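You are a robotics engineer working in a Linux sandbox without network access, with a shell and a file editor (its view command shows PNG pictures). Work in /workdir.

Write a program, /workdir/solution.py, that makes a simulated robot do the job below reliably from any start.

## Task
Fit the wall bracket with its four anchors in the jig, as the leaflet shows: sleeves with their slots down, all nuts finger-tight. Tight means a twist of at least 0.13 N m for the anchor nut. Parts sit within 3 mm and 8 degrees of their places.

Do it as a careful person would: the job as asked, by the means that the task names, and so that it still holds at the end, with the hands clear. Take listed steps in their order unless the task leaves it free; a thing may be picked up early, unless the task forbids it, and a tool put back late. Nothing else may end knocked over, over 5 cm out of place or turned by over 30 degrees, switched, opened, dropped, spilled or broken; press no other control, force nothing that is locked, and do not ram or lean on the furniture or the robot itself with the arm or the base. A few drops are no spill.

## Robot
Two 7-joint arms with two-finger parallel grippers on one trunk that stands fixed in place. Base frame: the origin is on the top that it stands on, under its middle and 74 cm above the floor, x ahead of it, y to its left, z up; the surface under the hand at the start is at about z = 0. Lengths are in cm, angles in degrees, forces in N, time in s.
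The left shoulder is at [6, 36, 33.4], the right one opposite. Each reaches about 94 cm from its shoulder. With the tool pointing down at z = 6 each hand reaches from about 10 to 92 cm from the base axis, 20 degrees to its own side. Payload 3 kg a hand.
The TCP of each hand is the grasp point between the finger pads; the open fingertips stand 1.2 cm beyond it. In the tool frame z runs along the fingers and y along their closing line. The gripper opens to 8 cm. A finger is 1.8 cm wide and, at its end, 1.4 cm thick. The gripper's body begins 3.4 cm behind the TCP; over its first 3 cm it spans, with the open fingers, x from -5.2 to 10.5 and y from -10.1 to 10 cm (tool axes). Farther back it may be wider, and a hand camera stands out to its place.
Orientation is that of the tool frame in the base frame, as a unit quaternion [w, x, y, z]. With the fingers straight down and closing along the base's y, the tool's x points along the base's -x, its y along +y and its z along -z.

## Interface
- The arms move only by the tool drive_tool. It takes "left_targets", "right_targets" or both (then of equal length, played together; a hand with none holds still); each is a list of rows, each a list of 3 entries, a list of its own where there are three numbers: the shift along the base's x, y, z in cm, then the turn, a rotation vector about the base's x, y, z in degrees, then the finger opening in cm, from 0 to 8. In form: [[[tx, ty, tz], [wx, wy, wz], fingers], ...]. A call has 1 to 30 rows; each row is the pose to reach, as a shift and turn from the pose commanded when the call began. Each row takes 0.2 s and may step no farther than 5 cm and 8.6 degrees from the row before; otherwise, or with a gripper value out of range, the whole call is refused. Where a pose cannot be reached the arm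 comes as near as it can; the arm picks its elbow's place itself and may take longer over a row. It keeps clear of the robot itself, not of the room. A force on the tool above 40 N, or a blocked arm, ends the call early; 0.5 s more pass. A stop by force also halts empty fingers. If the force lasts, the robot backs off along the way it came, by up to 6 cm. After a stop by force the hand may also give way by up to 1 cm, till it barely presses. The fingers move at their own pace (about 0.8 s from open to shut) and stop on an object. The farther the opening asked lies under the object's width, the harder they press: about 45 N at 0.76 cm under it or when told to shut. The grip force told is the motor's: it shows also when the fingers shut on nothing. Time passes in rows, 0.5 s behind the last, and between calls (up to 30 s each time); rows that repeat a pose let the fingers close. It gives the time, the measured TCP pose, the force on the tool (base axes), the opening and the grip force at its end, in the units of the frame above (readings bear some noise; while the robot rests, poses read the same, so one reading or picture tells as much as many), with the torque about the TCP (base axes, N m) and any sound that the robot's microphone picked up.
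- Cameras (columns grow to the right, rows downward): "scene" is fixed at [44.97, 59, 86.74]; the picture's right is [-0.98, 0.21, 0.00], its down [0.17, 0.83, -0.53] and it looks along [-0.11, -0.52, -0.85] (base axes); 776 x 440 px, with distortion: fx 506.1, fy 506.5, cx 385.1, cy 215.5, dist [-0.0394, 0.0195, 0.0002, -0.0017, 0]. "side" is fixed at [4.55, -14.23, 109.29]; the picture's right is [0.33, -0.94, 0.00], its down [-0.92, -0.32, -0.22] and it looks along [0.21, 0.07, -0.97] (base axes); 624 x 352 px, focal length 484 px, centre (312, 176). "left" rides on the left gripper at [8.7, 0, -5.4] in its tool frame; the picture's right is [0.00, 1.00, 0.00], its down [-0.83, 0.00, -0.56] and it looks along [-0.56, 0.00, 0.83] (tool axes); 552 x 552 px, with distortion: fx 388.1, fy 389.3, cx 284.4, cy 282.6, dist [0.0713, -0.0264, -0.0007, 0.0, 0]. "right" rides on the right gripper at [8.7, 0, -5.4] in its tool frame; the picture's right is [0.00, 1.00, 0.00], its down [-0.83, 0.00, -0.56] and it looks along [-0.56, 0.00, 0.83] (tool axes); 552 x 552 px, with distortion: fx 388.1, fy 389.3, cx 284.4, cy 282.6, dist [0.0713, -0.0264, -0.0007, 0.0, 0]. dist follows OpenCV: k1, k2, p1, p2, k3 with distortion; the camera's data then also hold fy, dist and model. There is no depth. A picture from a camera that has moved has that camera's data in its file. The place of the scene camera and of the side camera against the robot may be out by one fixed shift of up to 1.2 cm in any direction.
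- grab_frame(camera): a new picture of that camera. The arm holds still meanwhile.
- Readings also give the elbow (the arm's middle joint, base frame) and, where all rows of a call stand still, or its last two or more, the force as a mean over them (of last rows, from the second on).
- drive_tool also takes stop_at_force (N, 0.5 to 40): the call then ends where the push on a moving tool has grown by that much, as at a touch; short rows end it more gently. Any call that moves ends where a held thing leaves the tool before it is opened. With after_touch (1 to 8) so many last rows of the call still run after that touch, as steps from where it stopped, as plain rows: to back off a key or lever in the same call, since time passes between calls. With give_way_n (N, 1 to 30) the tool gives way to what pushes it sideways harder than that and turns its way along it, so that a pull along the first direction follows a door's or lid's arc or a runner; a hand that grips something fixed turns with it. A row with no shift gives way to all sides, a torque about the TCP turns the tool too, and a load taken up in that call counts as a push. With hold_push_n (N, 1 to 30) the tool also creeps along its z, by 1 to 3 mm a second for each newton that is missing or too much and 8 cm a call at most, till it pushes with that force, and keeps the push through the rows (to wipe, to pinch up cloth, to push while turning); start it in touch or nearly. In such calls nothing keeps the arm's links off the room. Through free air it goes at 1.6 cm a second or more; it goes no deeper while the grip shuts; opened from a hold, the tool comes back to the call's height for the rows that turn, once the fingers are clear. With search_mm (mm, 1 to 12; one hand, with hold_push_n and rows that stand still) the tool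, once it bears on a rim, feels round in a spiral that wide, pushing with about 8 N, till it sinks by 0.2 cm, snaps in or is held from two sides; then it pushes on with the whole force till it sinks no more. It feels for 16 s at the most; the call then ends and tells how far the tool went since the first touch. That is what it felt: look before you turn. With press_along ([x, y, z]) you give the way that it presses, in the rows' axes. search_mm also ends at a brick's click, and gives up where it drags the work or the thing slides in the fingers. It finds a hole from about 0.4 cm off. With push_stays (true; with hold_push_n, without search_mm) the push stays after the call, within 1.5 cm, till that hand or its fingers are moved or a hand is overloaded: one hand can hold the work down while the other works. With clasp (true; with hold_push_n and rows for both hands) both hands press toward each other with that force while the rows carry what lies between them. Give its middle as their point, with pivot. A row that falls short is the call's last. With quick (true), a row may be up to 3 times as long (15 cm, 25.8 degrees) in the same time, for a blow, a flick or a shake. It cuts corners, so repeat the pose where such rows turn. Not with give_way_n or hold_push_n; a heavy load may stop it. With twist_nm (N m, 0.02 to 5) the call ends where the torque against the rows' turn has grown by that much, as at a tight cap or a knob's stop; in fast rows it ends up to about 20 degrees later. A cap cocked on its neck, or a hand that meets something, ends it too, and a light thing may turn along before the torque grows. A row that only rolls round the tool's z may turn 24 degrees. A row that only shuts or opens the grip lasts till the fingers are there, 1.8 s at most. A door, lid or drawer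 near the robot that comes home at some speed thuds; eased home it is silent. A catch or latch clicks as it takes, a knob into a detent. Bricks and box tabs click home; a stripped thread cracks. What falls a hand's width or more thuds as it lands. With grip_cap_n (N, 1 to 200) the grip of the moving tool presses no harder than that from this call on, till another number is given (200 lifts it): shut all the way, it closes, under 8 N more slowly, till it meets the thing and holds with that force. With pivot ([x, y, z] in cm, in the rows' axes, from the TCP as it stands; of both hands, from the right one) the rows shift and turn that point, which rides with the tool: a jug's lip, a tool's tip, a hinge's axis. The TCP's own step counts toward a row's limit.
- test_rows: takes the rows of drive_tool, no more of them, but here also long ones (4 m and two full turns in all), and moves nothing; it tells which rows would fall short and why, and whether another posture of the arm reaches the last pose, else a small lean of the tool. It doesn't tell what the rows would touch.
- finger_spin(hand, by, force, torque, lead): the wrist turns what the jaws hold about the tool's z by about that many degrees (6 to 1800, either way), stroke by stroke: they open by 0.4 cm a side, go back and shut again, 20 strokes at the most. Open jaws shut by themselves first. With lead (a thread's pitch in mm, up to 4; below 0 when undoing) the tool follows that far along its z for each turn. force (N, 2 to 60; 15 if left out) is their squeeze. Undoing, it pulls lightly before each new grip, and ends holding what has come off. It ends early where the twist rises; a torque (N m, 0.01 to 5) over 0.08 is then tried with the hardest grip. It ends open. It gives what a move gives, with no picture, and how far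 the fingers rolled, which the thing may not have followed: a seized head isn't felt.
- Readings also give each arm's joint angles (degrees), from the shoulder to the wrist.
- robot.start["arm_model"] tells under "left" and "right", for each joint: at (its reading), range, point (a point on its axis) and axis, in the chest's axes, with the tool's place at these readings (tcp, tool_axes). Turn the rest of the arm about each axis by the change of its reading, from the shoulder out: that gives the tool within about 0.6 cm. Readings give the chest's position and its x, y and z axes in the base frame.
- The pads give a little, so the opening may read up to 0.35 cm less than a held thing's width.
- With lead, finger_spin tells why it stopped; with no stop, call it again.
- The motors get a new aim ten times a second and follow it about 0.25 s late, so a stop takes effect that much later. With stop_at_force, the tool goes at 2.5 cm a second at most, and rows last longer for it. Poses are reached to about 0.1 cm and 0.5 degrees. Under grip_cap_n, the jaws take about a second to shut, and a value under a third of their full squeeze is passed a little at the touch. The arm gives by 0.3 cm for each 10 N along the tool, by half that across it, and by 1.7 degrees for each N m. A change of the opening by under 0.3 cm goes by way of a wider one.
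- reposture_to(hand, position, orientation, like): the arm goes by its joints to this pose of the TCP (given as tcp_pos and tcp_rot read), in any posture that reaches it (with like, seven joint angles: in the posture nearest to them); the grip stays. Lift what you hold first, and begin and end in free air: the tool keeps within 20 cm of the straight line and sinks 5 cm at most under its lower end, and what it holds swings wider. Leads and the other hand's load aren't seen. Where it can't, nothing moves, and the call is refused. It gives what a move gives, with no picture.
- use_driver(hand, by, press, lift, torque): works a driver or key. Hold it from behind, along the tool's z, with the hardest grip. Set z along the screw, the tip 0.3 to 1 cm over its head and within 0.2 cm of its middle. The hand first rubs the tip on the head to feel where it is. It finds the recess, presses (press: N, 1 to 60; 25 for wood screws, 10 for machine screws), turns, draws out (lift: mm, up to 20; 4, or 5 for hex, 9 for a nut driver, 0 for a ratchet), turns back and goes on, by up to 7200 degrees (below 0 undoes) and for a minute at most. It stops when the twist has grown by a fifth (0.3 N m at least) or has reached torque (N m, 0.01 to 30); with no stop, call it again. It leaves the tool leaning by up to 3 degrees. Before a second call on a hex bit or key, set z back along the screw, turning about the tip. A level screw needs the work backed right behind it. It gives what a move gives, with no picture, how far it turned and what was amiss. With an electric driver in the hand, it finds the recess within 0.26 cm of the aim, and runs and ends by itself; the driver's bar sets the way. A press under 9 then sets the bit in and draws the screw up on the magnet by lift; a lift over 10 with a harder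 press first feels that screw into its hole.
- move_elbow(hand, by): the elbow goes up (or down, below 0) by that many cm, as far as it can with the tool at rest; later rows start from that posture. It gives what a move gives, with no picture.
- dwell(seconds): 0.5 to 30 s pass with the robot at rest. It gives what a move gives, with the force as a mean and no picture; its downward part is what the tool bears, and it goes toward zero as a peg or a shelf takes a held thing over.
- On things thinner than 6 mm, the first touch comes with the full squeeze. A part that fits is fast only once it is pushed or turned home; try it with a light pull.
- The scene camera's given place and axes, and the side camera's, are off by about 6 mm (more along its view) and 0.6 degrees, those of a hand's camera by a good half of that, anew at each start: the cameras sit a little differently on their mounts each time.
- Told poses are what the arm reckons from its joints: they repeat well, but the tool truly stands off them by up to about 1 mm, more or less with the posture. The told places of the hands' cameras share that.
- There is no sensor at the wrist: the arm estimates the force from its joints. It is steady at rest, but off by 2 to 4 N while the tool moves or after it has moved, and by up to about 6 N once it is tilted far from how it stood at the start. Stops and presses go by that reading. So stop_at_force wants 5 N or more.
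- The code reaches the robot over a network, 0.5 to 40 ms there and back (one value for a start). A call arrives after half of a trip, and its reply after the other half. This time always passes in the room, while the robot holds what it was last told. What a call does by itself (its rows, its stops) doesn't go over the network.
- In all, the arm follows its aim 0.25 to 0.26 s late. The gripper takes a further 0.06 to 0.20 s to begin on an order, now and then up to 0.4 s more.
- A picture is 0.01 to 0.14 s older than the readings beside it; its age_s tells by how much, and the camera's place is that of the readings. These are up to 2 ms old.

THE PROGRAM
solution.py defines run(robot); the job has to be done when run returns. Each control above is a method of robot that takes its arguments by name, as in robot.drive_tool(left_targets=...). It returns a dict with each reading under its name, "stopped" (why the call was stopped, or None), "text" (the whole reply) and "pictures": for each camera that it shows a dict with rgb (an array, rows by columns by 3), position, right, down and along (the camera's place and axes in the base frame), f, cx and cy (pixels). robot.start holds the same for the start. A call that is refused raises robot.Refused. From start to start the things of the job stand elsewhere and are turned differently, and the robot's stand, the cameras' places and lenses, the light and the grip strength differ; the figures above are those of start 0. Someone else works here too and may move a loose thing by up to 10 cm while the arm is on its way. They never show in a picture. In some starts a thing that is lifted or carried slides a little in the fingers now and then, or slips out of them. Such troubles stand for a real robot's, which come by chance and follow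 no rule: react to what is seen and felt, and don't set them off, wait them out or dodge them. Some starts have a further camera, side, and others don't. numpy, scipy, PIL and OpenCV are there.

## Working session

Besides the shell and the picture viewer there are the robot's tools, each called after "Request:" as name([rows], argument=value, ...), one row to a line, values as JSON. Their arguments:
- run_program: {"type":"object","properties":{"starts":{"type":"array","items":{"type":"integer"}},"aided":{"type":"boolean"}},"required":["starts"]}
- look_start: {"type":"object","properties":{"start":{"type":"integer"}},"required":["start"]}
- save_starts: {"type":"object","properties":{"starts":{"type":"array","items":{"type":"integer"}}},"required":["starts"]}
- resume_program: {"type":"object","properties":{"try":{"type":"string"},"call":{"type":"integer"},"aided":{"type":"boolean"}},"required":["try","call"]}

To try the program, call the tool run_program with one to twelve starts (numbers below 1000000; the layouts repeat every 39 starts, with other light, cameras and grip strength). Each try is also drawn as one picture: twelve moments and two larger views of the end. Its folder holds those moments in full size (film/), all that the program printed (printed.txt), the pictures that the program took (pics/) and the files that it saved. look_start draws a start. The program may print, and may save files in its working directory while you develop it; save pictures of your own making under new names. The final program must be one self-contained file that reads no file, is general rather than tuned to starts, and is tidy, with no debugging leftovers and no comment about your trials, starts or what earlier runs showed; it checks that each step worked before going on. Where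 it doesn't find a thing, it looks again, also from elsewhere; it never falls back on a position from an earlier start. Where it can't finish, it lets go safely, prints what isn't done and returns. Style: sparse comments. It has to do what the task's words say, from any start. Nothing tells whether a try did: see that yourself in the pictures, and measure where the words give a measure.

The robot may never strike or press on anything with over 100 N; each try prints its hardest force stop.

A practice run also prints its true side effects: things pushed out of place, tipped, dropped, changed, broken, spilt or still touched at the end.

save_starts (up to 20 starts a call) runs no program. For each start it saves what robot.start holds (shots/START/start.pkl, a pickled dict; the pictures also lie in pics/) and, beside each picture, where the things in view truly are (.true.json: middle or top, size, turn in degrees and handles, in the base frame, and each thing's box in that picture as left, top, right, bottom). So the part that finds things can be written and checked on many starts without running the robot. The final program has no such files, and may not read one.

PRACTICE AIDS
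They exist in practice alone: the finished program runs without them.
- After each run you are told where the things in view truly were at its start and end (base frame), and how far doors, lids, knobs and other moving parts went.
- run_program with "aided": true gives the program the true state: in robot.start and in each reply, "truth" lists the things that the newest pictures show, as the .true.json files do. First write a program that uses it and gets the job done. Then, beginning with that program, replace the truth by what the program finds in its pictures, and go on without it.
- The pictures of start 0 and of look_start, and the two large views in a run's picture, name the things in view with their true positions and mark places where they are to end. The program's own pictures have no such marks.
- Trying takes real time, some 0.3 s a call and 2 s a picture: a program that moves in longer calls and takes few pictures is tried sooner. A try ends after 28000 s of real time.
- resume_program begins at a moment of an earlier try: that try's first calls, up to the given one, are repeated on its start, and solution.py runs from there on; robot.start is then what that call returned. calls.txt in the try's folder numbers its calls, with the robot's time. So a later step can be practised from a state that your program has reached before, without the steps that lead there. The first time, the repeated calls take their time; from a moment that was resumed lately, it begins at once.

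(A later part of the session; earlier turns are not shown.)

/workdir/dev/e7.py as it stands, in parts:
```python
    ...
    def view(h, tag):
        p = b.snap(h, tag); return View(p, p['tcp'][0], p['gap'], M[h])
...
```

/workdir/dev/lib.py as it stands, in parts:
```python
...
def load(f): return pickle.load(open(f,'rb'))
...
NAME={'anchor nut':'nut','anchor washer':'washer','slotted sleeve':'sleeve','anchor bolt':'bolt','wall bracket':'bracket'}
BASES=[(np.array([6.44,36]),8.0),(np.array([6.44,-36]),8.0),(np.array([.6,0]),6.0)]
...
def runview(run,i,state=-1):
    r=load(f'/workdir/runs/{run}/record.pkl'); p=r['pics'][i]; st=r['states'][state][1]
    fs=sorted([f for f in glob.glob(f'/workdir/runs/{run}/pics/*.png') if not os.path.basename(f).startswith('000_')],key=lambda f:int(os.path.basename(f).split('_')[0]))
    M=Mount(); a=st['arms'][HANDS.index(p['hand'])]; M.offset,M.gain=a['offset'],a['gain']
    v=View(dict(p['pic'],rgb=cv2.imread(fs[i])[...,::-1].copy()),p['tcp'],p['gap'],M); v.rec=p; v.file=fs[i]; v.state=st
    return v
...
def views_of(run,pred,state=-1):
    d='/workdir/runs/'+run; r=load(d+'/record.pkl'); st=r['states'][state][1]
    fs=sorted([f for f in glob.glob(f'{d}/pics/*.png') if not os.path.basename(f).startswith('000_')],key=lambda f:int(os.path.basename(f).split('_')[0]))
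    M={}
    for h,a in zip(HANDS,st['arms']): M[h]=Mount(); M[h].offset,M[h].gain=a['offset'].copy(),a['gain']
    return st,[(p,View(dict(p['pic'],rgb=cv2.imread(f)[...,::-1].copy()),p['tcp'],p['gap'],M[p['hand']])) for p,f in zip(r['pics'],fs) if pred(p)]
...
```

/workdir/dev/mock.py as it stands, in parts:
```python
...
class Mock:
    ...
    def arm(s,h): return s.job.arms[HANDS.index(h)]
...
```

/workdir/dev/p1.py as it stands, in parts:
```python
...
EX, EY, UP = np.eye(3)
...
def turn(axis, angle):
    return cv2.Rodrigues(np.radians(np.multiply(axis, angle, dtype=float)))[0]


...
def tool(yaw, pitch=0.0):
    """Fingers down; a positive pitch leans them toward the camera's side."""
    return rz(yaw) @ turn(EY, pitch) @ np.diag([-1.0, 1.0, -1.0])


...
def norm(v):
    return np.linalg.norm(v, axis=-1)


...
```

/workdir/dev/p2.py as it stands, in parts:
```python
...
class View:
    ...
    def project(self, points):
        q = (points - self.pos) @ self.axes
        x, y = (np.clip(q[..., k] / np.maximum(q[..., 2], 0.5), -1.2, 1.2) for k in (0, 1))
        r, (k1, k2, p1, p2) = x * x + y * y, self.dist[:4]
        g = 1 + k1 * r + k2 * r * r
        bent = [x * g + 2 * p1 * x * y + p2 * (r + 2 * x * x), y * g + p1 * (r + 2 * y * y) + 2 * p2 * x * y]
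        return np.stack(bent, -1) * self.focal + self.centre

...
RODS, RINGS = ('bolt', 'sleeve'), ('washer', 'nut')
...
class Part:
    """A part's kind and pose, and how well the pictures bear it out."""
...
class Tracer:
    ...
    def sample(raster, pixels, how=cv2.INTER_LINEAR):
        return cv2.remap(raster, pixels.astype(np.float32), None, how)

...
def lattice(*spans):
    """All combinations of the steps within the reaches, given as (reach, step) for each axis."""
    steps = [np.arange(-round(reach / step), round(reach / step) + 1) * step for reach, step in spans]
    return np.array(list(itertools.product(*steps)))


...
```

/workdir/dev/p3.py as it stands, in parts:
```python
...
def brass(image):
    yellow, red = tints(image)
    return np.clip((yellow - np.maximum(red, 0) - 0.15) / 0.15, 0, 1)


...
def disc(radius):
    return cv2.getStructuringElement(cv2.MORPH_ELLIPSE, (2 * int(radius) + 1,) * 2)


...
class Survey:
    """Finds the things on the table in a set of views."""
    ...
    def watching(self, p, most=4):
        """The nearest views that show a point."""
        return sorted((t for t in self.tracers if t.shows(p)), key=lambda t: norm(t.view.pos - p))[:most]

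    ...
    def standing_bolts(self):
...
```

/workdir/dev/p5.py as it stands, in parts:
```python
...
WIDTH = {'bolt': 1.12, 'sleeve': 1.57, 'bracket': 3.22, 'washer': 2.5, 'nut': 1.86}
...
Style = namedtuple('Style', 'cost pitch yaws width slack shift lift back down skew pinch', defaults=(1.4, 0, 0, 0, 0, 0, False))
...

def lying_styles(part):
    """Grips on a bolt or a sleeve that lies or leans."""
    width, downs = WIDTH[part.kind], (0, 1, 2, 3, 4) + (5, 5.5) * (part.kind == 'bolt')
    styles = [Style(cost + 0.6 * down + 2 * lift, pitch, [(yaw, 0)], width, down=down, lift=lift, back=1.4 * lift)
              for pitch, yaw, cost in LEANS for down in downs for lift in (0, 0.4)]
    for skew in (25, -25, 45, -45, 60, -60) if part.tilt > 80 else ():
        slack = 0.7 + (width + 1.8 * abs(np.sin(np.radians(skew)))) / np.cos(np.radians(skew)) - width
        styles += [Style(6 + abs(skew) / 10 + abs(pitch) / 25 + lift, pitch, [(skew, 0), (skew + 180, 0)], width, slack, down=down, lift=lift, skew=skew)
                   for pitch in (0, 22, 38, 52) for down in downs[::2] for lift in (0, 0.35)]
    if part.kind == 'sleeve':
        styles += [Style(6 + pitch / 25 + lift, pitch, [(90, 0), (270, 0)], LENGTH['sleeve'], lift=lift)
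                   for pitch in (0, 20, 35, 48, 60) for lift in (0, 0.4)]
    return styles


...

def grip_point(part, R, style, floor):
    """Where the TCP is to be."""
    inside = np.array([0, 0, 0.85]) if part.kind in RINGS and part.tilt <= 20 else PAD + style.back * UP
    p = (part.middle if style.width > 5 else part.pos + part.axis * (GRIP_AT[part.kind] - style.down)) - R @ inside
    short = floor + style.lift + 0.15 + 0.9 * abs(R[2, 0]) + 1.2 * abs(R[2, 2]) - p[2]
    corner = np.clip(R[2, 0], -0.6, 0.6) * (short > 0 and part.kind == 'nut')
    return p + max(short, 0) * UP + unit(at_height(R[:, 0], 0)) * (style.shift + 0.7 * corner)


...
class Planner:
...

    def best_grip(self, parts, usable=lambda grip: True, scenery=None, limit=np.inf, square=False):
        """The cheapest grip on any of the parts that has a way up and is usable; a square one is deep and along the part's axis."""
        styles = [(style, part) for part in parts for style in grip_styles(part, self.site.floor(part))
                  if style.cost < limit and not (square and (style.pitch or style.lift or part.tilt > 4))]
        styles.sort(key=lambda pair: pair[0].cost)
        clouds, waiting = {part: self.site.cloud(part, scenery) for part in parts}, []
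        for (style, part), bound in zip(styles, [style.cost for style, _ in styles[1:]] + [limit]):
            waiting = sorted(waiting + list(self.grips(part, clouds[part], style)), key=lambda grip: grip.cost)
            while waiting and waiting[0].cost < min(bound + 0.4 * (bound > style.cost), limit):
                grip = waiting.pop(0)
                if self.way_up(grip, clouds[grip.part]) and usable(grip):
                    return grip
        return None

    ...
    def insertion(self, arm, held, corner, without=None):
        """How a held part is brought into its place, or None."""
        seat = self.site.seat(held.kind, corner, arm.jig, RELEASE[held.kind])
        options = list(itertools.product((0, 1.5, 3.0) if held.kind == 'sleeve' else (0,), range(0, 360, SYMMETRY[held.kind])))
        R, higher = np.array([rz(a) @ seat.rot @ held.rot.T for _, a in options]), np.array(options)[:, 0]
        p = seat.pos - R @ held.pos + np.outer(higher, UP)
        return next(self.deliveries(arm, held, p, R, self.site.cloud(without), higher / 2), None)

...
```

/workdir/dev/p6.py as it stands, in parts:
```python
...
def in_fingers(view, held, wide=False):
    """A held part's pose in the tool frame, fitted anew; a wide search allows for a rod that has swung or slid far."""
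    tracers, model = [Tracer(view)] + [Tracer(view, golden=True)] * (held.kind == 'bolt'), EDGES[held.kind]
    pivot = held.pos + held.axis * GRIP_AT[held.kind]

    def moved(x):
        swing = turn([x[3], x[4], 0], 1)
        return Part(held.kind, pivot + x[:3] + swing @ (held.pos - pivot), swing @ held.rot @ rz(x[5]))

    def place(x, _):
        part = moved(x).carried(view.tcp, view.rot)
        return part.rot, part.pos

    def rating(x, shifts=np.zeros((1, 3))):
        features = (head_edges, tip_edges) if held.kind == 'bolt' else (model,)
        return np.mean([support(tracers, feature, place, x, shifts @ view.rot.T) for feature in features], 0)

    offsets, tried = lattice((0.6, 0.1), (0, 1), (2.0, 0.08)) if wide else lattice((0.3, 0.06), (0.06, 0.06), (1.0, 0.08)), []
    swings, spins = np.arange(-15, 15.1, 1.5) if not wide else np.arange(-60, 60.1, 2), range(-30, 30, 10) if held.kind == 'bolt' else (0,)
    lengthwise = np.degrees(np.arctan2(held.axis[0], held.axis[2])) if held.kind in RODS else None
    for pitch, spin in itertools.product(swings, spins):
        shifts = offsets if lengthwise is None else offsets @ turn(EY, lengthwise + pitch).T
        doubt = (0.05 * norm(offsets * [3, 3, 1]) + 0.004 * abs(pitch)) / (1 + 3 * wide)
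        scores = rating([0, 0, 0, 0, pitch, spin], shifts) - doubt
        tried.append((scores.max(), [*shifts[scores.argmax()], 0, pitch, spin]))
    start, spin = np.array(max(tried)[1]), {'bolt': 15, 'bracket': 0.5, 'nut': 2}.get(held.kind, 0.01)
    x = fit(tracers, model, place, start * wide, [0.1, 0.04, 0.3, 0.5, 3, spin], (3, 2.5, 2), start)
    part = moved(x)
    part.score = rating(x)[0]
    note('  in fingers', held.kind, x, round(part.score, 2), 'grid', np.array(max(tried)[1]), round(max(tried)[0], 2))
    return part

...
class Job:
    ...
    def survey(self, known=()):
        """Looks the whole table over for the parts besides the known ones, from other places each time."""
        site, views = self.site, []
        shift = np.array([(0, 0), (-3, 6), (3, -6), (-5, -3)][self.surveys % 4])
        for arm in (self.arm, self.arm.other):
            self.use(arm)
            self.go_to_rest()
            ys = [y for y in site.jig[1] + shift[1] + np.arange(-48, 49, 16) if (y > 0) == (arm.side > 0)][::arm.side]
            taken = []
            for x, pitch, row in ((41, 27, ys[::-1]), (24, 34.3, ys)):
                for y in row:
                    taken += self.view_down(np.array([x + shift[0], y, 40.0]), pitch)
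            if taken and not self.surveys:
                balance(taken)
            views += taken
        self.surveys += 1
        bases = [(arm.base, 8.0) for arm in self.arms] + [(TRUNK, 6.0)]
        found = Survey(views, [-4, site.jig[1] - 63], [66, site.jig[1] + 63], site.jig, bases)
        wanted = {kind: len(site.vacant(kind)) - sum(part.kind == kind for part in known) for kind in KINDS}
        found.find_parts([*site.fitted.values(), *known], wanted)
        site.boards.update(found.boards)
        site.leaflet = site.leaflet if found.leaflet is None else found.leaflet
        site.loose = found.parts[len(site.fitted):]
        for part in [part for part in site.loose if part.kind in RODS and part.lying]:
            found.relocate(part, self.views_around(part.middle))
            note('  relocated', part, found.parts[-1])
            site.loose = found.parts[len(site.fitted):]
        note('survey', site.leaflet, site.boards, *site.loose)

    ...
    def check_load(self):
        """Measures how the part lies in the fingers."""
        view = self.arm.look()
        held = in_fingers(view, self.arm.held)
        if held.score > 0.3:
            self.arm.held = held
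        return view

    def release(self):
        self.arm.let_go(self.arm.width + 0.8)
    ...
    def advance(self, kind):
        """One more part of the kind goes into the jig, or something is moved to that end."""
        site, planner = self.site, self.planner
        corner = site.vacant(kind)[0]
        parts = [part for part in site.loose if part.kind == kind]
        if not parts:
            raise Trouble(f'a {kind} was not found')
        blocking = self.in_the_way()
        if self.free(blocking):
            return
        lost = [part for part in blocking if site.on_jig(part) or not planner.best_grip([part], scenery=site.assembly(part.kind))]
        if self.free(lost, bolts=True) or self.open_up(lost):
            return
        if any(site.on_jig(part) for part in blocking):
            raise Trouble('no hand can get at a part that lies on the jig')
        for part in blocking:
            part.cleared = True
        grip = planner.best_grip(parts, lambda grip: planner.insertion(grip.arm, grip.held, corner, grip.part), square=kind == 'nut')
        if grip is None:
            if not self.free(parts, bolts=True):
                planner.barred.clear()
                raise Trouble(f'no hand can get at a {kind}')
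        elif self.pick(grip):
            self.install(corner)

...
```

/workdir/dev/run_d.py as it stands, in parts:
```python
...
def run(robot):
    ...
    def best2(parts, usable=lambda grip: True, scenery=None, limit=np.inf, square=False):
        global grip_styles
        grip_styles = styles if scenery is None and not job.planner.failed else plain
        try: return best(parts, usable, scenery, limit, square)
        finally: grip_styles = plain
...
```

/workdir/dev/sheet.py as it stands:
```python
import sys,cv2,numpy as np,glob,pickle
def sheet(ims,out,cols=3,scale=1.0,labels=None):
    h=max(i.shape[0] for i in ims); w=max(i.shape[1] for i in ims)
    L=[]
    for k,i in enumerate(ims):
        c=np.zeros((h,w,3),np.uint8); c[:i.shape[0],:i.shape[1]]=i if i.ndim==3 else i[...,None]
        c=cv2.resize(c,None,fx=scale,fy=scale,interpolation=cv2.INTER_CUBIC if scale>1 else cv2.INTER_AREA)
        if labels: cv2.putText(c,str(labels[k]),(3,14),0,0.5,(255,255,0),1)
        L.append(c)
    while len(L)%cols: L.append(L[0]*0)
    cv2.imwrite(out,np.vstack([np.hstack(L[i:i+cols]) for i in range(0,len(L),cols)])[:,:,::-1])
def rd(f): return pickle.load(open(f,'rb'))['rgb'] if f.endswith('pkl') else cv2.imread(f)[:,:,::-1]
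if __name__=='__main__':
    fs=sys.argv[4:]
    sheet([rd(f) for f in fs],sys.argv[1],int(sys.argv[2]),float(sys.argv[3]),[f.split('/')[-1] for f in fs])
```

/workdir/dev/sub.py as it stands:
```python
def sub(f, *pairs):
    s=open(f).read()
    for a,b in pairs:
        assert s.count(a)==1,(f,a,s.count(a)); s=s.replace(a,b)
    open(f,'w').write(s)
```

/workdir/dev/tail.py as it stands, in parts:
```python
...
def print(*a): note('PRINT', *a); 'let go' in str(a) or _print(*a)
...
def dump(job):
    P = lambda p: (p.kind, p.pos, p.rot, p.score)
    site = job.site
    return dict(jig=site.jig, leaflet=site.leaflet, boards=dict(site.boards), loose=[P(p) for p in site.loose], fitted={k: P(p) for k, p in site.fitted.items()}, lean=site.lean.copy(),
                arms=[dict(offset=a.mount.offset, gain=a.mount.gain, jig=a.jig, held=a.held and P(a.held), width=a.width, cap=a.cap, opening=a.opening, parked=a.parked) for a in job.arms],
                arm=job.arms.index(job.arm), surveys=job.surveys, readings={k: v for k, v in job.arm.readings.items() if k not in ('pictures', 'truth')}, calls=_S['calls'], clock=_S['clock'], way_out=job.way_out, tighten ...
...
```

View /workdir/dev/v.png

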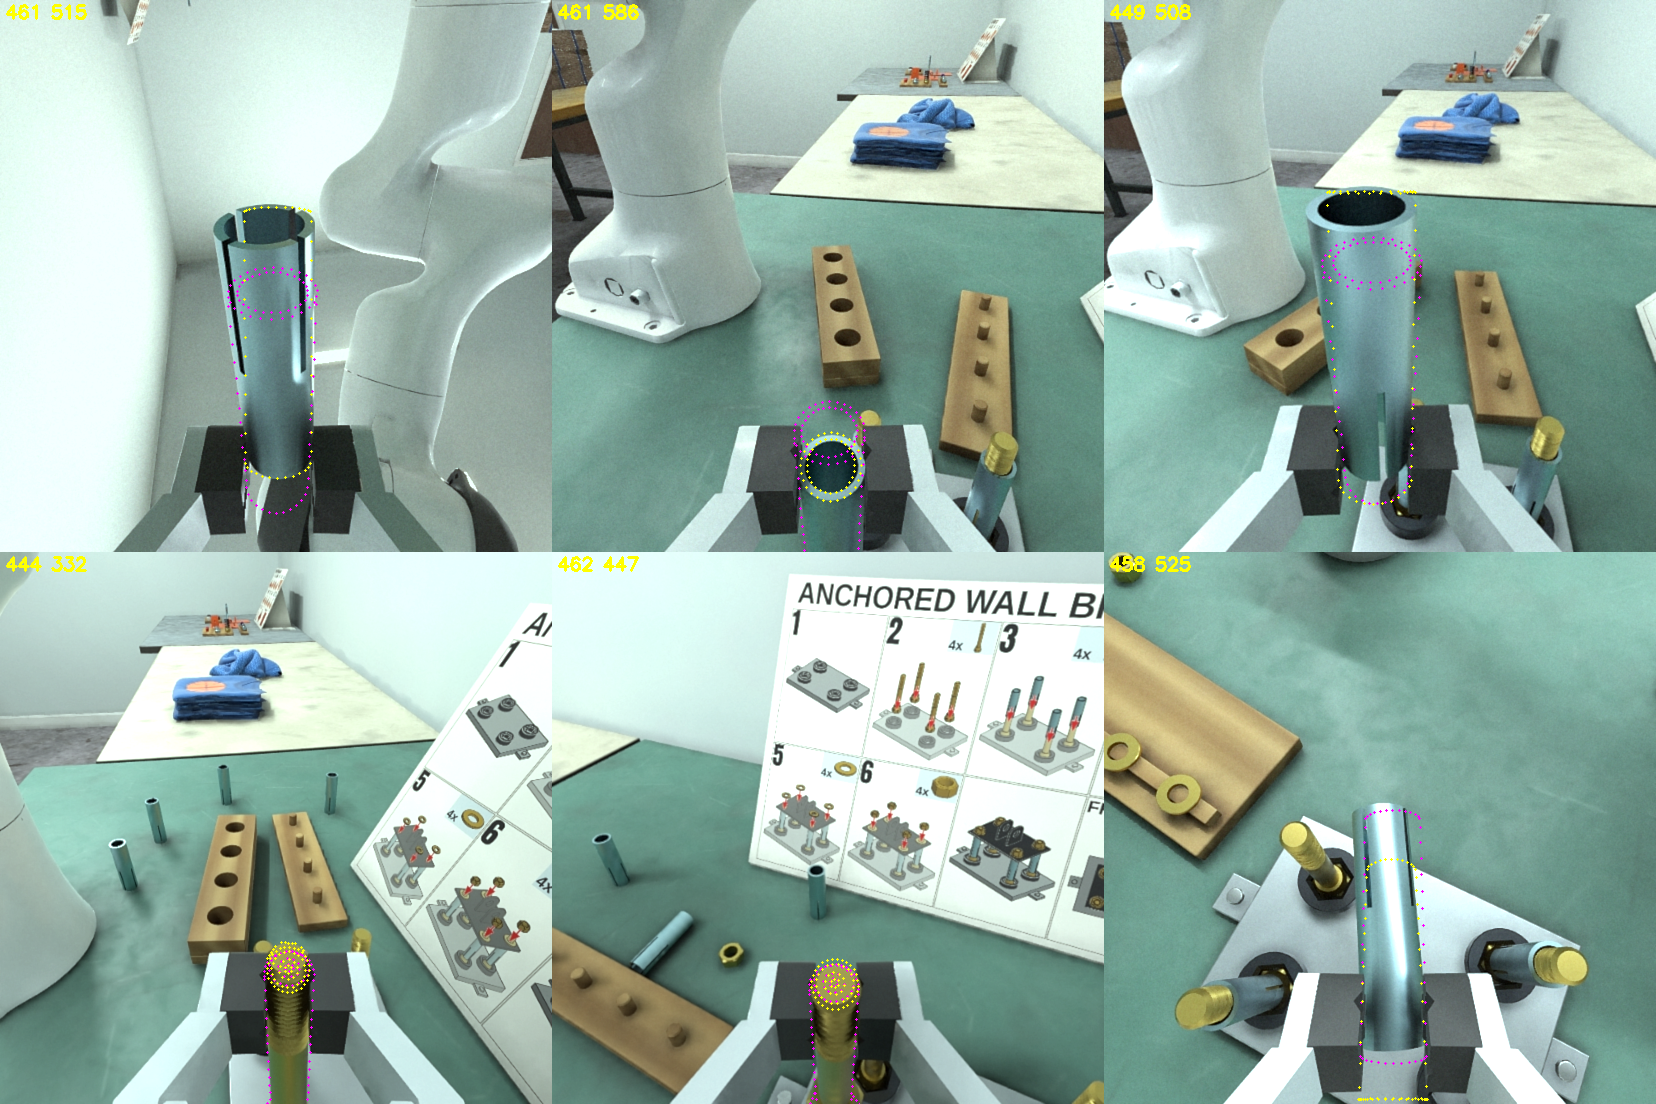

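```bash
cd /workdir/dev; python3 - <<'E'
from sub import sub
sub('p6.py',('''    offsets, tried = lattice((0.6, 0.1), (0, 1), (2.0, 0.08)) if wide else lattice((0.3, 0.06), (0.06, 0.06), (1.0, 0.08)), []
    swings, spins = np.arange(-15, 15.1, 1.5) if not wide else np.arange(-60, 60.1, 2), range(-30, 30, 10) if held.kind == 'bolt' else (0,)
    lengthwise = np.degrees(np.arctan2(held.axis[0], held.axis[2])) if held.kind in RODS else None
    for pitch, spin in itertools.product(swings, spins):
        shifts = offsets if lengthwise is None else offsets @ turn(EY, lengthwise + pitch).T
        doubt = (0.05 * norm(offsets * [3, 3, 1]) + 0.004 * abs(pitch)) / (1 + 3 * wide)
''','''    rod, tried = held.kind in RODS, []
    offsets = lattice((0.3 + 0.4 * rod * abs(held.axis[0]), 0.06), (0.06 * (not wide), 0.06), (1.0, 0.08))
    slant, pitches = np.degrees(np.arctan2(held.axis[0], held.axis[2])), np.arange(-60, 61, 2) if wide else np.arange(-15, 16, 1.5)
    for pitch, spin in itertools.product(pitches, range(-30, 30, 10) if held.kind == 'bolt' else (0,)):
        shifts = offsets @ turn(EY, rod * (slant + pitch)).T
        doubt = (0.05 * norm(offsets * [3, 3, 1]) + 0.004 * abs(pitch)) / (4 if wide else 1)
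'''),('a wide search allows for a rod that has swung or slid far','a wide search allows for a part that has swung far'),
('''        held = in_fingers(view, self.arm.held)
        if held.score > 0.3:
''','''        held = in_fingers(view, self.arm.held)
        if held.kind == 'bolt' and held.score < 0.36:
            swung = in_fingers(view, self.arm.held, wide=True)
            held = swung if swung.score > max(0.38, held.score + 0.08) else held
        if held.score > 0.3:
'''),
('''        grip = planner.best_grip(parts, lambda grip: planner.insertion(grip.arm, grip.held, corner, grip.part), square=kind == 'nut')
''','''        grip = planner.best_grip(parts, lambda grip: planner.insertion(grip.arm, grip.held, corner, grip.part), exact=True)
'''))
sub('p5.py',('''def lying_styles(part):
    """Grips on a bolt or a sleeve that lies or leans."""
    width, downs = WIDTH[part.kind], (0, 1, 2, 3, 4) + (5, 5.5) * (part.kind == 'bolt')
    styles = [Style(cost + 0.6 * down + 2 * lift, pitch, [(yaw, 0)], width, down=down, lift=lift, back=1.4 * lift)
              for pitch, yaw, cost in LEANS for down in downs for lift in (0, 0.4)]
''','''def lying_styles(part):
    """Grips on a bolt or a sleeve that lies or leans; shallow and skew ones belong at its balance point."""
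    width, balance_point = WIDTH[part.kind], 4 if part.kind == 'bolt' else 2
    downs = {down: 1.2 * abs(down - balance_point) for down in (0, 1, 2, 3, 4) + (5, 5.5) * (part.kind == 'bolt')}
    styles = [Style(cost + 0.6 * down, pitch, [(yaw, 0)], width, down=down) for pitch, yaw, cost in LEANS for down in downs]
    styles += [Style(3 + cost + off, pitch, [(yaw, 0)], width, down=down, lift=0.4, back=0.55)
               for pitch, yaw, cost in LEANS for down, off in downs.items()]
'''),('''        styles += [Style(6 + abs(skew) / 10 + abs(pitch) / 25 + lift, pitch, [(skew, 0), (skew + 180, 0)], width, slack, down=down, lift=lift, skew=skew)
                   for pitch in (0, 22, 38, 52) for down in downs[::2] for lift in (0, 0.35)]
''','''        yaws, cost = [(skew, 0), (skew + 180, 0)], 6 + abs(skew) / 10
        styles += [Style(cost + pitch / 25 + 3 * lift + downs[down], pitch, yaws, width, slack, down=down, lift=lift, skew=skew)
                   for pitch in (0, 22, 38, 52) for down in list(downs)[::2] for lift in (0, 0.35)]
'''),
('''def grip_point(part, R, style, floor):''','''def is_exact(part, style):
    """Whether a grip holds a part well enough to fit it without taking it anew."""
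    if part.kind == 'nut':
        return not (style.pitch or style.lift or part.tilt > 4)
    if part.kind in RODS and part.lying:
        return not (style.skew or style.lift or style.width > 5) and abs((tool(part.yaw + style.yaws[0][0], style.pitch).T @ part.axis)[0]) < 0.8
    return True


def grip_point(part, R, style, floor):'''),
('''limit=np.inf, square=False):
        """The cheapest grip on any of the parts that has a way up and is usable; a square one is deep and along the part's axis."""
''','''limit=np.inf, exact=False):
        """The cheapest grip on any of the parts that has a way up and is usable."""
'''),('''not (square and (style.pitch or style.lift or part.tilt > 4))]''','''(not exact or is_exact(part, style))]'''))
sub('run_d.py',('limit=np.inf, square=False','limit=np.inf, exact=False'),('limit, square)','limit, exact)'))
E
grep -n "square" *.py | grep -v "^lib\|^t_" | head; cat mc.py; cat t_stray.py
```

```text
g2.py:2:from scipy.optimize import least_squares
g2.py:35:    s=least_squares(res,x0,loss='cauchy',f_scale=.5,max_nfev=40); s=least_squares(res,s.x,loss='cauchy',f_scale=.2,max_nfev=40); print(s.cost)
g3.py:3:from scipy.optimize import least_squares
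g3.py:36:s=least_squares(res,np.array(list(X0.values()),float),loss='cauchy',f_scale=.5,max_nfev=40); s=least_squares(res,s.x,loss='cauchy',f_scale=.25,max_nfev=40); print(s.cost)
ko2.py:2:from scipy.optimize import least_squares
ko2.py:23:x=least_squares(res,[7,-6,6,9,11,12,9,9,11],loss='soft_l1',f_scale=.3).x; print(x); r=res(x); print(np.round(r[B],1)); print(np.sort(r[~B])[:10]/2)
m1.py:26:    x=least_squares(res,x,loss='cauchy',f_scale=max(.4,w/5)).x
p2.py:339:    """Robust least squares of place(x, view) -> (R, t) on the traced edges; spread is each number's prior."""
v0.py:3:from scipy.optimize import least_squares
from mock import *
D=load('sites.pkl'); lib.note=lambda *a:None
def make(k):
    d=D[k]; m=Mock(); job=m.job=Job(m); site=job.site
    site.jig,site.leaflet=d['jig'],d['leaflet']; site.boards.update(d['boards']); site.loose=[Part(*p) for p in d['loose']]
    for a in job.arms: a.jig=site.jig; job.arm=a; job.park()
    return job
def cases(seed,n):
    rng=np.random.default_rng(seed)
    for _ in range(n):
        k=rng.choice(list(D)); job=make(k); site=job.site; kind=rng.choice(['bolt','sleeve','sleeve','nut','washer'])
        src=[p for p in site.loose if p.kind==kind][rng.integers(4)]; n_in=rng.integers(4)
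        for kk in KINDS[:KINDS.index(kind)+1]:
            for c in site.corners(kk):
                if kk!=kind or c<n_in: site.fitted[kk,c]=site.seat(kk,c)
        site.loose=[]; cloud=site.cloud(); tree=cKDTree(cloud[cloud[:,2]<4][:,:2])
        for _ in range(200):
            t=rng.uniform() if rng.uniform()<.4 else 0
            xy=src.middle*(1-t)+site.jig[:3]*t+rng.normal(0,4 if kind not in RINGS else 3,3)
            part=Part(kind,at_height(xy,0),rz(rng.uniform(0,60))) if kind in RINGS else Part.centred(kind,at_height(xy,.8),on_its_side(rng.uniform(0,360),-2.4*(kind=='bolt')))
            pts=solid(part)
            if tree.query(pts[:,:2])[0].min()>.3 and all(norm(pts[:,:2]-a.base[:2]).min()>8 for a in job.arms): break
        site.loose=[part]; yield k,job,part
if __name__=='__main__':
    bad={k:[0,0] for k in KINDS}; t=time.time(); out=[]
    for i,(k,job,part) in enumerate(cases(int(sys.argv[1]),int(sys.argv[2]))):
        g=job.planner.best_grip([part]); bad[part.kind][1]+=1
        if g is None:
            bad[part.kind][0]+=1; out.append(i)
            c=job.site.cloud(part); print(i,k,part,'base %.1f'%min(norm(part.middle[:2]-a.base[:2]) for a in job.arms),'jig %.1f'%norm(part.middle[:2]-job.site.jig[:2]),'near %.1f'%cKDTree(c[:,:2]).query(solid(part)[:,:2])[0].min(),{n:round(norm(part.middle[:2]-b[:2])) for n,b in job.site.boards.items() if norm(part.middle[:2]-b[:2])<14},flush=True)
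    print(bad,round(time.time()-t))
from lib import *
import lib
ims=[]
def go(name,V,jig,kind,fitted=()):
    S=Survey(V,[-4,jig[1]-63],[66,jig[1]+63],jig,BASES); w=dict(bolt=4,sleeve=4,bracket=1,washer=4,nut=4)
    for p in fitted: w[p.kind]-=1
    lib.VERBOSE=False; S.find_parts(fitted,w); P=S.parts; old=[p for p in P if p.kind==kind and p.tilt>20]; lib.VERBOSE=True
    S.parts=[p for p in S.parts if p not in old]; t=time.time()
    S.parts=[p for p in S.parts if p.kind not in RINGS]; new=S.strays(kind); print(name,'old',old,'\n   new',new,round(time.time()-t,1))
    for p in sorted(new,key=lambda p:-p.score)[:1]: ims.extend(overlay(t.view,p) for t in S.watching(p.middle)[:2])
def seats(jig,kinds):
    s=Site(); s.jig=jig; return [s.seat(k,c) for k,n in kinds for c in range(n)]
if not os.path.exists('cases.pkl'):
    C=[]
    for run,kind,idx,f in (('023_start393','bolt',(3,6),[('bolt',3)]),('023_start397','sleeve',(1,4),[('bolt',4),('sleeve',3)]),('023_start394','sleeve',(0,),[]),('023_start400','sleeve',(0,),[])):
        jig,S=plain_surveys(run)
        for i in idx: C.append((run+' %d'%i,S[i],jig,kind,seats(jig,f)))
    for run,kind in (('018_start225','sleeve'),('020_start337','bolt'),('020_start342','bolt')):
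        r=load(f'../runs/{run}/record.pkl'); st=r['states'][0][1]
        _,V=views_of(run,lambda p:"survey" in p["by"] and p["call"]>st["calls"],0); c=V[0][0]['call']; V=[v for p,v in V][:14]
        last=[s for _,s in r['states'] if s['calls']<c][-1]
        C.append((run,V,st['jig'],kind,[Part(*p) for p in last['fitted'].values()]))
    pickle.dump(C,open('cases.pkl','wb'))
for c in load('cases.pkl'): go(*c)
tiles([cv2.resize(i,(260,260)) for i in ims],6)
```

```bash
cd /workdir/dev; cat > mkcases.py <<'E'
from lib import *
C=[]
for run in sum((runs(n) for n in sys.argv[2:]),[]):
    r=load(f'/workdir/runs/{run}/record.pkl')
    groups=[]
    for i,p in enumerate(r['pics']):
        if 'survey' in p['by'] or 'views_around' in p['by']:
            close='views_around' in p['by']
            if not groups or groups[-1][-1][0]!=i-1 or (not close and groups[-1][-1][1]): groups.append([])
            groups[-1].append((i,close))
    seen=set()
    for g in groups:
        call=r['pics'][g[-1][0]]['call']
        nxt=[k for k,(_,s) in enumerate(r['states']) if s['calls']>=call]
        if not nxt: continue
        st=r['states'][nxt[0]][1]
        T=[]
        for i,_ in g:
            for t in r['pics'][i]['truth'] or []:
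                if t['name'] in NAME and not any(o['name']==t['name'] and norm(np.subtract(o['centre'],t['centre']))<.3 for o in T): T.append(t)
        C.append(dict(run=run,state=nxt[0],far=[r['pics'][i]['call'] for i,c in g if not c],close=[r['pics'][i]['call'] for i,c in g if c],truth=T))
        print(len(C)-1,run,C[-1]['far'][0],len(C[-1]['far']),len(C[-1]['close']),len(st['fitted']),len(T),[(t['name'].split()[-1],t['centre'],t['tilt']) for t in T if t['tilt']>5])
pickle.dump(C,open(sys.argv[1],'wb'))
E
python3 mkcases.py all24.pkl 024 | cut -c1-200 | awk '{print}' | head -100
```

```text
0 024_start431 42 14 0 0 16 []
1 024_start431 125 14 0 0 16 [('nut', [31.6, 3.3, 2.2], 90)]
2 024_start431 190 14 3 0 16 [('bolt', [21.6, 10.1, 2.5], 70), ('nut', [49.9, -20.1, 1.0], 90)]
3 024_start431 248 14 6 0 16 [('bolt', [31.3, -2.2, 2.0], 92), ('bolt', [21.6, 10.1, 2.5], 70), ('nut', [49.9, -20.1, 1.0], 90)]
4 024_start431 355 14 6 1 16 [('bolt', [39.7, 0.5, 1.5], 102), ('bolt', [21.6, 10.1, 2.5], 70), ('nut', [49.9, -20.1, 1.0], 90)]
5 024_start431 461 14 6 1 16 [('bolt', [18.2, -1.7, 0.8], 92), ('bolt', [21.6, 10.1, 2.5], 70), ('nut', [49.9, -20.1, 1.0], 90)]
6 024_start431 515 14 6 1 16 [('bolt', [18.2, -1.7, 0.8], 92), ('bolt', [21.6, 10.1, 2.5], 70), ('nut', [49.9, -20.1, 1.0], 90)]
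7 024_start431 638 14 0 3 16 [('nut', [49.9, -20.1, 1.0], 90)]
8 024_start431 677 14 0 3 16 [('nut', [49.9, -20.1, 1.0], 90)]
9 024_start431 716 14 0 3 16 [('nut', [49.9, -20.1, 1.0], 90)]
10 024_start431 755 14 0 3 16 [('nut', [49.9, -20.1, 1.0], 90)]
11 024_start432 41 14 0 0 16 [('nut', [30.9, 6.3, 0.8], 18)]
12 024_start432 128 14 2 0 16 [('bolt', [23.6, 33.9, 6.0], 18)]
13 024_start432 217 14 3 1 16 [('bolt', [32.0, 21.4, 2.0], 92), ('bolt', [23.6, 33.9, 5.9], 18)]
14 024_start432 311 14 0 2 16 [('bolt', [23.6, 33.9, 5.9], 18)]
15 024_start432 359 14 0 2 16 [('bolt', [23.6, 33.9, 5.9], 18)]
16 024_start432 406 14 2 2 16 [('bolt', [23.6, 33.9, 5.9], 18)]
17 024_start432 498 14 3 3 16 [('bolt', [31.5, 43.3, 0.8], 92), ('sleeve', [-14.2, 60.1, -73.2], 90)]
18 024_start432 609 14 3 3 16 [('bolt', [32.2, -10.0, 0.8], 92), ('sleeve', [-14.2, 60.1, -73.2], 90)]
19 024_start432 698 14 0 4 16 [('sleeve', [-14.2, 60.1, -73.2], 90)]
20 024_start432 806 14 0 7 16 [('sleeve', [-14.2, 60.1, -73.2], 90)]
21 024_start432 845 14 0 7 16 [('sleeve', [-14.2, 60.1, -73.2], 90)]
22 024_start432 884 14 0 7 16 [('sleeve', [-14.2, 60.1, -73.2], 90)]
23 024_start432 923 14 0 7 16 [('sleeve', [-14.2, 60.1, -73.2], 90)]
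24 024_start436 41 14 0 0 16 []
25 024_start436 109 14 0 0 16 []
26 024_start436 356 14 0 6 16 [('bracket', [27.6, -8.6, 6.8], 42), ('bolt', [31.7, -2.9, 5.8], 24), ('sleeve', [31.8, -2.9, 5.8], 24)]
27 024_start436 395 14 0 6 16 [('bracket', [27.6, -8.6, 6.8], 42), ('bolt', [31.7, -2.9, 5.8], 24), ('sleeve', [31.8, -2.9, 5.8], 24)]
28 024_start436 434 14 0 6 16 [('bracket', [27.6, -8.6, 6.8], 42), ('bolt', [31.7, -2.9, 5.8], 24), ('sleeve', [31.8, -2.9, 5.8], 24)]
29 024_start436 473 14 0 6 16 [('bracket', [27.6, -8.6, 6.8], 42), ('bolt', [31.7, -2.9, 5.8], 24), ('sleeve', [31.8, -2.9, 5.8], 24)]
30 024_start444 42 14 0 0 16 []
31 024_start444 181 14 0 2 16 []
32 024_start444 266 14 3 3 16 [('bolt', [31.7, 6.0, 1.4], 101)]
33 024_start444 393 14 0 3 16 []
34 024_start444 545 14 0 7 16 []
35 024_start444 779 14 0 13 16 []
36 024_start444 889 14 0 14 16 []
37 024_start445 42 14 0 0 16 []
38 024_start445 111 14 0 0 16 []
39 024_start445 187 14 0 1 16 []
40 024_start445 271 14 3 2 16 [('bolt', [30.1, 31.2, 1.4], 85)]
41 024_start445 352 14 3 3 16 [('bolt', [29.7, 31.4, 0.8], 92)]
42 024_start445 418 14 0 3 16 []
43 024_start445 457 14 0 3 16 []
44 024_start445 496 14 0 3 16 []
45 024_start445 535 14 0 3 16 []
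46 024_start448 42 14 0 0 16 []
47 024_start448 103 14 0 0 16 []
48 024_start448 167 14 0 0 16 []
49 024_start448 209 14 0 0 16 []
50 024_start448 254 14 0 0 16 []
51 024_start448 354 14 0 1 16 []
52 024_start448 443 14 0 3 16 []
53 024_start448 482 14 0 3 16 []
54 024_start448 521 14 0 3 16 []
55 024_start448 560 14 0 3 16 []
56 024_start449 42 14 3 0 17 [('sleeve', [41.6, 22.2, 0.8], 90)]
57 024_start449 144 14 3 1 17 [('sleeve', [48.1, 46.1, 0.8], 90)]
58 024_start449 230 14 6 2 17 [('bolt', [23.5, 11.3, 1.4], 101), ('sleeve', [48.1, 46.1, 0.8], 90)]
59 024_start449 363 14 3 4 17 [('sleeve', [48.1, 46.1, 0.8], 90)]
60 024_start449 542 14 0 8 17 []
61 024_start449 624 14 0 9 17 []
62 024_start449 780 14 0 8 17 []
63 024_start449 937 14 0 13 17 []
64 024_start449 990 14 0 13 17 [('nut', [60.2, -6.1, 0.5], 180)]
65 024_start458 42 14 0 0 16 []
66 024_start458 221 14 0 4 16 []
67 024_start458 334 14 0 5 16 []
68 024_start458 439 14 3 7 16 [('sleeve', [31.9, 16.9, 2.0], 90)]
69 024_start458 623 14 0 8 16 []
70 024_start458 671 14 0 8 16 []
71 024_start458 773 14 0 10 16 []
72 024_start458 901 14 0 13 16 []
73 024_start459 42 14 0 0 16 []
74 024_start459 135 14 0 1 16 []
75 024_start459 234 14 0 3 16 []
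76 024_start459 332 14 0 5 16 []
77 024_start459 381 14 0 5 16 []
78 024_start459 431 14 0 5 16 []
79 024_start459 505 14 0 6 16 []
80 024_start459 578 14 0 7 16 []
81 024_start459 633 14 0 7 16 []
82 024_start459 686 14 3 7 16 [('sleeve', [37.7, 0.3, 0.8], 90)]
83 024_start459 798 14 0 8 16 [('bracket', [41.4, -24.2, 3.5], 9)]
84 024_start459 837 14 0 8 16 [('bracket', [41.4, -24.2, 3.5], 9)]
85 024_start459 876 14 0 8 16 [('bracket', [41.4, -24.2, 3.5], 9)]
86 024_start459 915 14 0 8 16 [('bracket', [41.4, -24.2, 3.5], 9)]
87 024_start461 42 14 3 0 16 [('sleeve', [44.7, 40.7, 0.8], 90)]
88 024_start461 143 14 3 1 16 [('sleeve', [44.7, 40.7, 0.8], 90)]
89 024_start461 231 14 3 2 16 [('sleeve', [44.7, 40.7, 0.8], 90)]
90 024_start461 339 14 3 4 16 [('sleeve', [44.7, 40.7, 0.8], 90)]
91 024_start461 421 14 3 5 16 [('sleeve', [44.7, 40.7, 0.8], 90)]
92 024_start461 534 14 3 7 16 [('sleeve', [34.9, 46.0, 0.8], 90)]
93 024_start461 609 14 3 7 16 [('sleeve', [30.3, 8.7, 2.0], 90)]
94 024_start461 884 14 0 9 16 []
95 024_start461 980 14 0 11 16 []
96 024_start462 42 14 3 0 16 [('sleeve', [38.8, 14.3, 0.8], 90)]
97 024_start462 110 14 3 0 16 [('sleeve', [38.8, 14.3, 0.8], 90)]
98 024_start462 216 14 3 1 16 [('bolt', [15.4, 16.3, 5.6], 32), ('sleeve', [38.8, 14.3, 0.8], 90)]
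99 024_start462 298 14 3 2 16 [('bolt', [15.4, 16.3, 5.6], 32), ('bolt', [9.7, 6.8, 2.5], 116), ('sleeve', [38.8, 14.3, 0.8], 90)]
```

```bash
cd /workdir/dev; cat > cs.py <<'E'
from lib import *
import lib
lib.VERBOSE=False
def case(c):
    st,V=views_of(c['run'],lambda p:p['call'] in c['far']+c['close'],c['state'])
    far=[v for p,v in V if p['call'] in c['far']]; close=[v for p,v in V if p['call'] in c['close']]
    jig=st['jig']; S=Survey(far,[-4,jig[1]-63],[66,jig[1]+63],jig,BASES)
    fitted=[Part(*p) for p in st['fitted'].values()]
    return S,fitted,close
def nearest(c,part):
    T=[t for t in c['truth'] if NAME[t['name']]==part.kind]
    if not T: return 99,None
    t=min(T,key=lambda t:norm(t['centre']-part.middle)); return norm(t['centre']-part.middle),t
E
cat > t_sb.py <<'E'
from cs import *
C=load('all24.pkl')
for i in map(int,sys.argv[1:]):
    c=C[i]; S,fitted,close=case(c); S.parts=list(fitted)
    for part in S.standing_bolts():
        d,t=nearest(c,part); A=[]
        for tr in S.watching(part.middle,6):
            px=tr.view.project(part.pos+np.linspace(2.6,9.1,14)[:,None]*part.axis)[None]
            ok=tr.sample(tr.free,px,cv2.INTER_NEAREST)[0]>0
            b=tr.sample(cv2.dilate(brass(tr.smooth),disc(1)),px)[0]
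            if ok.sum()>6: A.append(b[ok].mean())
        print(i,'OK ' if d<.4 and t['tilt']<5 else 'BAD',part,'d %.1f'%d,t['tilt'],np.array(A),'mean %.2f'%np.mean(A) if A else '')
E
(python3 t_sb.py 0 7 11 13 14 15 24 30 37 42 46 52 > a.txt & python3 t_sb.py 56 65 73 87 96 98 99 100 101 102 103 104 105 106 107 108 109 > b.txt; wait); cat a.txt b.txt | sort -k2,2 -s | cut -c1-130;  python3 - <<'E'
import pickle
C=pickle.load(open('/workdir/dev/all24.pkl','rb'))
for i,c in list(enumerate(C))[100:]: print(i,c['run'],len(c['close']),[(t['name'].split()[-1],t['centre'],t['tilt']) for t in c['truth'] if t['tilt']>5])
E
```

```text
13 BAD <bolt [24.2  33.38  4.69] y0 t0 s0.35> d 1.4 18 [0.5  0.79 0.35] mean 0.55
13 BAD <bolt [18.11  5.97  4.68] y0 t0 s0.31> d 20.9 92 [0.03 0.4  0.5 ] mean 0.31
14 BAD <bolt [24.65 33.68  4.73] y-0 t0 s0.35> d 1.6 18 [0.34 0.42 0.57 0.38 0.37 0.4 ] mean 0.41
15 BAD <bolt [24.16 33.65  4.68] y0 t0 s0.34> d 1.4 18 [1.   0.37 0.7  0.42 0.52 0.4 ] mean 0.57
98 BAD <bolt [13.47 17.48  4.7 ] y-0 t0 s0.44> d 2.4 32 [1.   0.29 0.41] mean 0.57
99 BAD <bolt [13.47 17.6   4.74] y-0 t0 s0.47> d 2.5 32 [1.   0.23 0.37] mean 0.53
99 BAD <bolt [14.6   5.33  5.9 ] y0 t0 s0.27> d 6.1 116 [0.65 0.1  0.4 ] mean 0.38
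100 BAD <bolt [15.2   5.02  5.89] y0 t0 s0.23> d 6.7 116 [0.3  0.15 0.09] mean 0.18
101 BAD <bolt [14.96  6.3   5.89] y-0 t0 s0.22> d 6.3 116 [0.56 0.06 0.09] mean 0.24
102 BAD <bolt [14.94  4.83  5.9 ] y0 t0 s0.26> d 6.6 116 [0.66 0.07] mean 0.37
103 BAD <bolt [14.4   4.58  5.92] y-0 t0 s0.26> d 6.2 116 [0.34 0.1  0.57] mean 0.34
104 BAD <bolt [15.26  5.06  5.9 ] y-0 t0 s0.21> d 6.7 116 [0.33 0.07 0.07] mean 0.16
107 BAD <bolt [ 42.52 -17.09   4.7 ] y0 t0 s0.46> d 4.7 92 [0.98 0.39] mean 0.69
0 OK  <bolt [18.11 22.71  5.85] y0 t0 s0.64> d 0.1 0 [0.95 0.97] mean 0.96
0 OK  <bolt [17.26 17.79  5.82] y0 t0 s0.64> d 0.1 0 [0.85 0.99 1.  ] mean 0.95
0 OK  <bolt [16.42 12.84  5.79] y0 t0 s0.70> d 0.1 0 [0.79 1.   1.  ] mean 0.93
0 OK  <bolt [15.58  7.89  5.85] y0 t0 s0.73> d 0.1 0 [0.85 0.9  1.  ] mean 0.92
11 OK  <bolt [21.43 39.22  5.9 ] y-0 t0 s0.37> d 0.0 0 [1. 1. 1.] mean 1.00
11 OK  <bolt [22.18 34.34  5.82] y0 t0 s0.53> d 0.2 0 [1. 1. 1.] mean 1.00
11 OK  <bolt [20.   49.12  5.81] y0 t0 s0.58> d 0.1 0 [1. 1. 1.] mean 1.00
11 OK  <bolt [20.73 44.2   5.88] y0 t0 s0.45> d 0.1 0 [1. 1. 1.] mean 1.00
13 OK  <bolt [20.01 49.17  5.86] y0 t0 s0.62> d 0.1 0 [0.98 1.   1.  ] mean 0.99
14 OK  <bolt [19.97 49.15  5.82] y0 t0 s0.50> d 0.1 0 [1.   1.   0.92 1.   1.   1.  ] mean 0.99
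15 OK  <bolt [20.   49.14  5.83] y0 t0 s0.55> d 0.1 0 [1. 1. 1.] mean 1.00
24 OK  <bolt [23.53 22.15  5.82] y0 t0 s0.53> d 0.1 0 [1. 1. 1.] mean 1.00
24 OK  <bolt [21.99 37.05  5.83] y0 t0 s0.49> d 0.1 0 [1. 1. 1.] mean 1.00
24 OK  <bolt [22.97 27.12  5.9 ] y-0 t0 s0.45> d 0.1 0 [0.99 1.  ] mean 0.99
24 OK  <bolt [22.44 32.12  5.84] y0 t0 s0.47> d 0.1 0 [1. 1. 1.] mean 1.00
30 OK  <bolt [27.72 48.44  5.78] y0 t0 s0.56> d 0.1 0 [1.   0.86 1.   1.   0.92 1.  ] mean 0.96
30 OK  <bolt [27.01 43.48  5.75] y0 t0 s0.59> d 0.1 0 [1.   1.   1.   0.88 0.92] mean 0.96
30 OK  <bolt [26.33 38.53  5.78] y-0 t0 s0.55> d 0.1 0 [1.   1.   0.86 1.   1.  ] mean 0.97
30 OK  <bolt [25.58 33.6   5.81] y-0 t0 s0.64> d 0.1 0 [1.   0.88 1.   1.   0.95 0.99] mean 0.97
37 OK  <bolt [23.87 33.44  5.82] y0 t0 s0.59> d 0.1 0 [1. 1. 1.] mean 1.00
37 OK  <bolt [19.36 47.73  5.79] y0 t0 s0.68> d 0.1 0 [1. 1. 1.] mean 1.00
37 OK  <bolt [20.86 42.94  5.86] y0 t0 s0.49> d 0.1 0 [1. 1.] mean 1.00
37 OK  <bolt [22.36 38.16  5.88] y-0 t0 s0.45> d 0.1 0 [1. 1. 1.] mean 1.00
46 OK  <bolt [16.96 16.62  5.84] y0 t0 s0.68> d 0.1 0 [0.75 1.   1.  ] mean 0.91
46 OK  <bolt [19.64 20.87  5.87] y0 t0 s0.65> d 0.1 0 [1. 1. 1.] mean 1.00
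46 OK  <bolt [11.64  8.19  5.79] y-0 t0 s0.75> d 0.1 0 [0.86 0.86 1.  ] mean 0.91
46 OK  <bolt [14.32 12.4   5.81] y-0 t0 s0.70> d 0.1 0 [0.82 0.86] mean 0.84
56 OK  <bolt [23.49 38.07  5.83] y0 t0 s0.51> d 0.1 0 [1. 1. 1.] mean 1.00
56 OK  <bolt [16.71 24.69  5.79] y0 t0 s0.68> d 0.1 0 [0.93 1.   1.  ] mean 0.98
56 OK  <bolt [21.24 33.58  5.88] y0 t0 s0.43> d 0.1 0 [0.98 0.98] mean 0.98
56 OK  <bolt [18.96 29.14  5.85] y0 t0 s0.58> d 0.1 0 [0.98 1.   1.  ] mean 0.99
65 OK  <bolt [24.47 43.52  5.88] y-0 t0 s0.43> d 0.2 0 [1. 1.] mean 1.00
65 OK  <bolt [25.21 38.68  5.88] y0 t0 s0.40> d 0.3 0 [1.   1.   0.97 1.  ] mean 0.99
65 OK  <bolt [23.55 48.49  5.88] y-0 t0 s0.41> d 0.2 0 [1.   1.   0.99] mean 1.00
65 OK  <bolt [22.89 53.39  5.89] y0 t0 s0.38> d 0.1 0 [1.   0.99 1.  ] mean 1.00
73 OK  <bolt [13.74 -0.62  5.76] y0 t0 s0.76> d 0.1 0 [0.83 0.89 1.  ] mean 0.91
73 OK  <bolt [14.27  4.37  5.75] y0 t0 s0.73> d 0.2 0 [0.84 0.95 1.  ] mean 0.93
73 OK  <bolt [15.31 14.28  5.86] y0 t0 s0.68> d 0.0 0 [0.79 0.95 1.  ] mean 0.91
73 OK  <bolt [14.79  9.34  5.84] y0 t0 s0.73> d 0.1 0 [0.83 0.86] mean 0.85
87 OK  <bolt [25.56 27.27  5.85] y0 t0 s0.61> d 0.1 0 [1.   1.   0.88 1.   0.93 1.  ] mean 0.97
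87 OK  <bolt [22.8  36.91  5.91] y-0 t0 s0.60> d 0.1 0 [1. 1. 1.] mean 1.00
87 OK  <bolt [21.41 41.71  5.93] y-0 t0 s0.57> d 0.1 0 [1.   1.   0.99] mean 1.00
87 OK  <bolt [24.21 32.02  5.9 ] y-0 t0 s0.61> d 0.1 0 [0.98 1.   1.   1.  ] mean 0.99
96 OK  <bolt [14.76  5.52  5.78] y0 t0 s0.72> d 0.1 0 [0.8 1.  1. ] mean 0.93
96 OK  <bolt [17.25 15.19  5.81] y0 t0 s0.68> d 0.1 0 [0.86 1.   1.  ] mean 0.95
96 OK  <bolt [13.47  0.68  5.77] y0 t0 s0.72> d 0.2 0 [0.81 0.87 1.  ] mean 0.90
96 OK  <bolt [16.   10.35  5.85] y0 t0 s0.72> d 0.1 0 [0.78 0.97] mean 0.88
98 OK  <bolt [14.73  5.51  5.82] y0 t0 s0.76> d 0.2 0 [0.86 0.87] mean 0.86
98 OK  <bolt [15.98 10.36  5.77] y0 t0 s0.68> d 0.2 0 [0.84 0.93 1.  ] mean 0.92
105 OK  <bolt [22.1  26.24  5.86] y0 t0 s0.52> d 0.1 0 [1. 1. 1.] mean 1.00
105 OK  <bolt [19.55 21.91  5.84] y0 t0 s0.65> d 0.1 0 [0.99 0.98] mean 0.99
105 OK  <bolt [24.68 30.46  5.82] y0 t0 s0.57> d 0.1 0 [1. 1. 1. 1. 1. 1.] mean 1.00
105 OK  <bolt [16.98 17.62  5.81] y-0 t0 s0.56> d 0.1 0 [0.84 1.   1.  ] mean 0.94
106 OK  <bolt [24.68 30.46  5.78] y0 t0 s0.59> d 0.2 0 [0.99 0.99 0.86 1.   1.   1.  ] mean 0.97
106 OK  <bolt [22.1  26.16  5.86] y-0 t0 s0.53> d 0.1 0 [1.   1.   0.99 0.93] mean 0.98
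100 024_start462 9 [('bolt', [15.4, 16.3, 5.6], 32), ('bolt', [9.7, 6.8, 2.5], 116), ('sleeve', [38.8, 14.3, 0.8], 90)]
101 024_start462 6 [('bolt', [9.7, 6.8, 2.5], 116), ('sleeve', [38.8, 14.3, 0.8], 90)]
102 024_start462 3 [('bolt', [9.7, 6.8, 2.5], 116), ('sleeve', [38.8, 14.3, 0.8], 90)]
103 024_start462 3 [('bolt', [9.7, 6.8, 2.5], 116), ('sleeve', [38.8, 14.3, 0.8], 90)]
104 024_start462 6 [('bolt', [9.7, 6.8, 2.5], 116), ('sleeve', [38.8, 14.3, 0.8], 90)]
105 024_start466 3 [('sleeve', [39.3, 38.8, 0.8], 90)]
106 024_start466 6 [('sleeve', [39.3, 38.8, 0.8], 90), ('bolt', [19.4, 8.0, 0.8], 92)]
107 024_start466 3 [('sleeve', [39.3, 38.8, 0.8], 90), ('bolt', [41.1, -19.2, 0.8], 92)]
108 024_start466 6 [('sleeve', [39.3, 38.8, 0.8], 90), ('bolt', [41.1, -19.2, 0.8], 92)]
109 024_start466 6 [('sleeve', [39.3, 38.8, 0.8], 90), ('bolt', [30.5, 15.8, 0.8], 92)]
110 024_start466 6 [('sleeve', [39.3, 38.8, 0.8], 90), ('bolt', [31.1, 16.2, 0.8], 92)]
```

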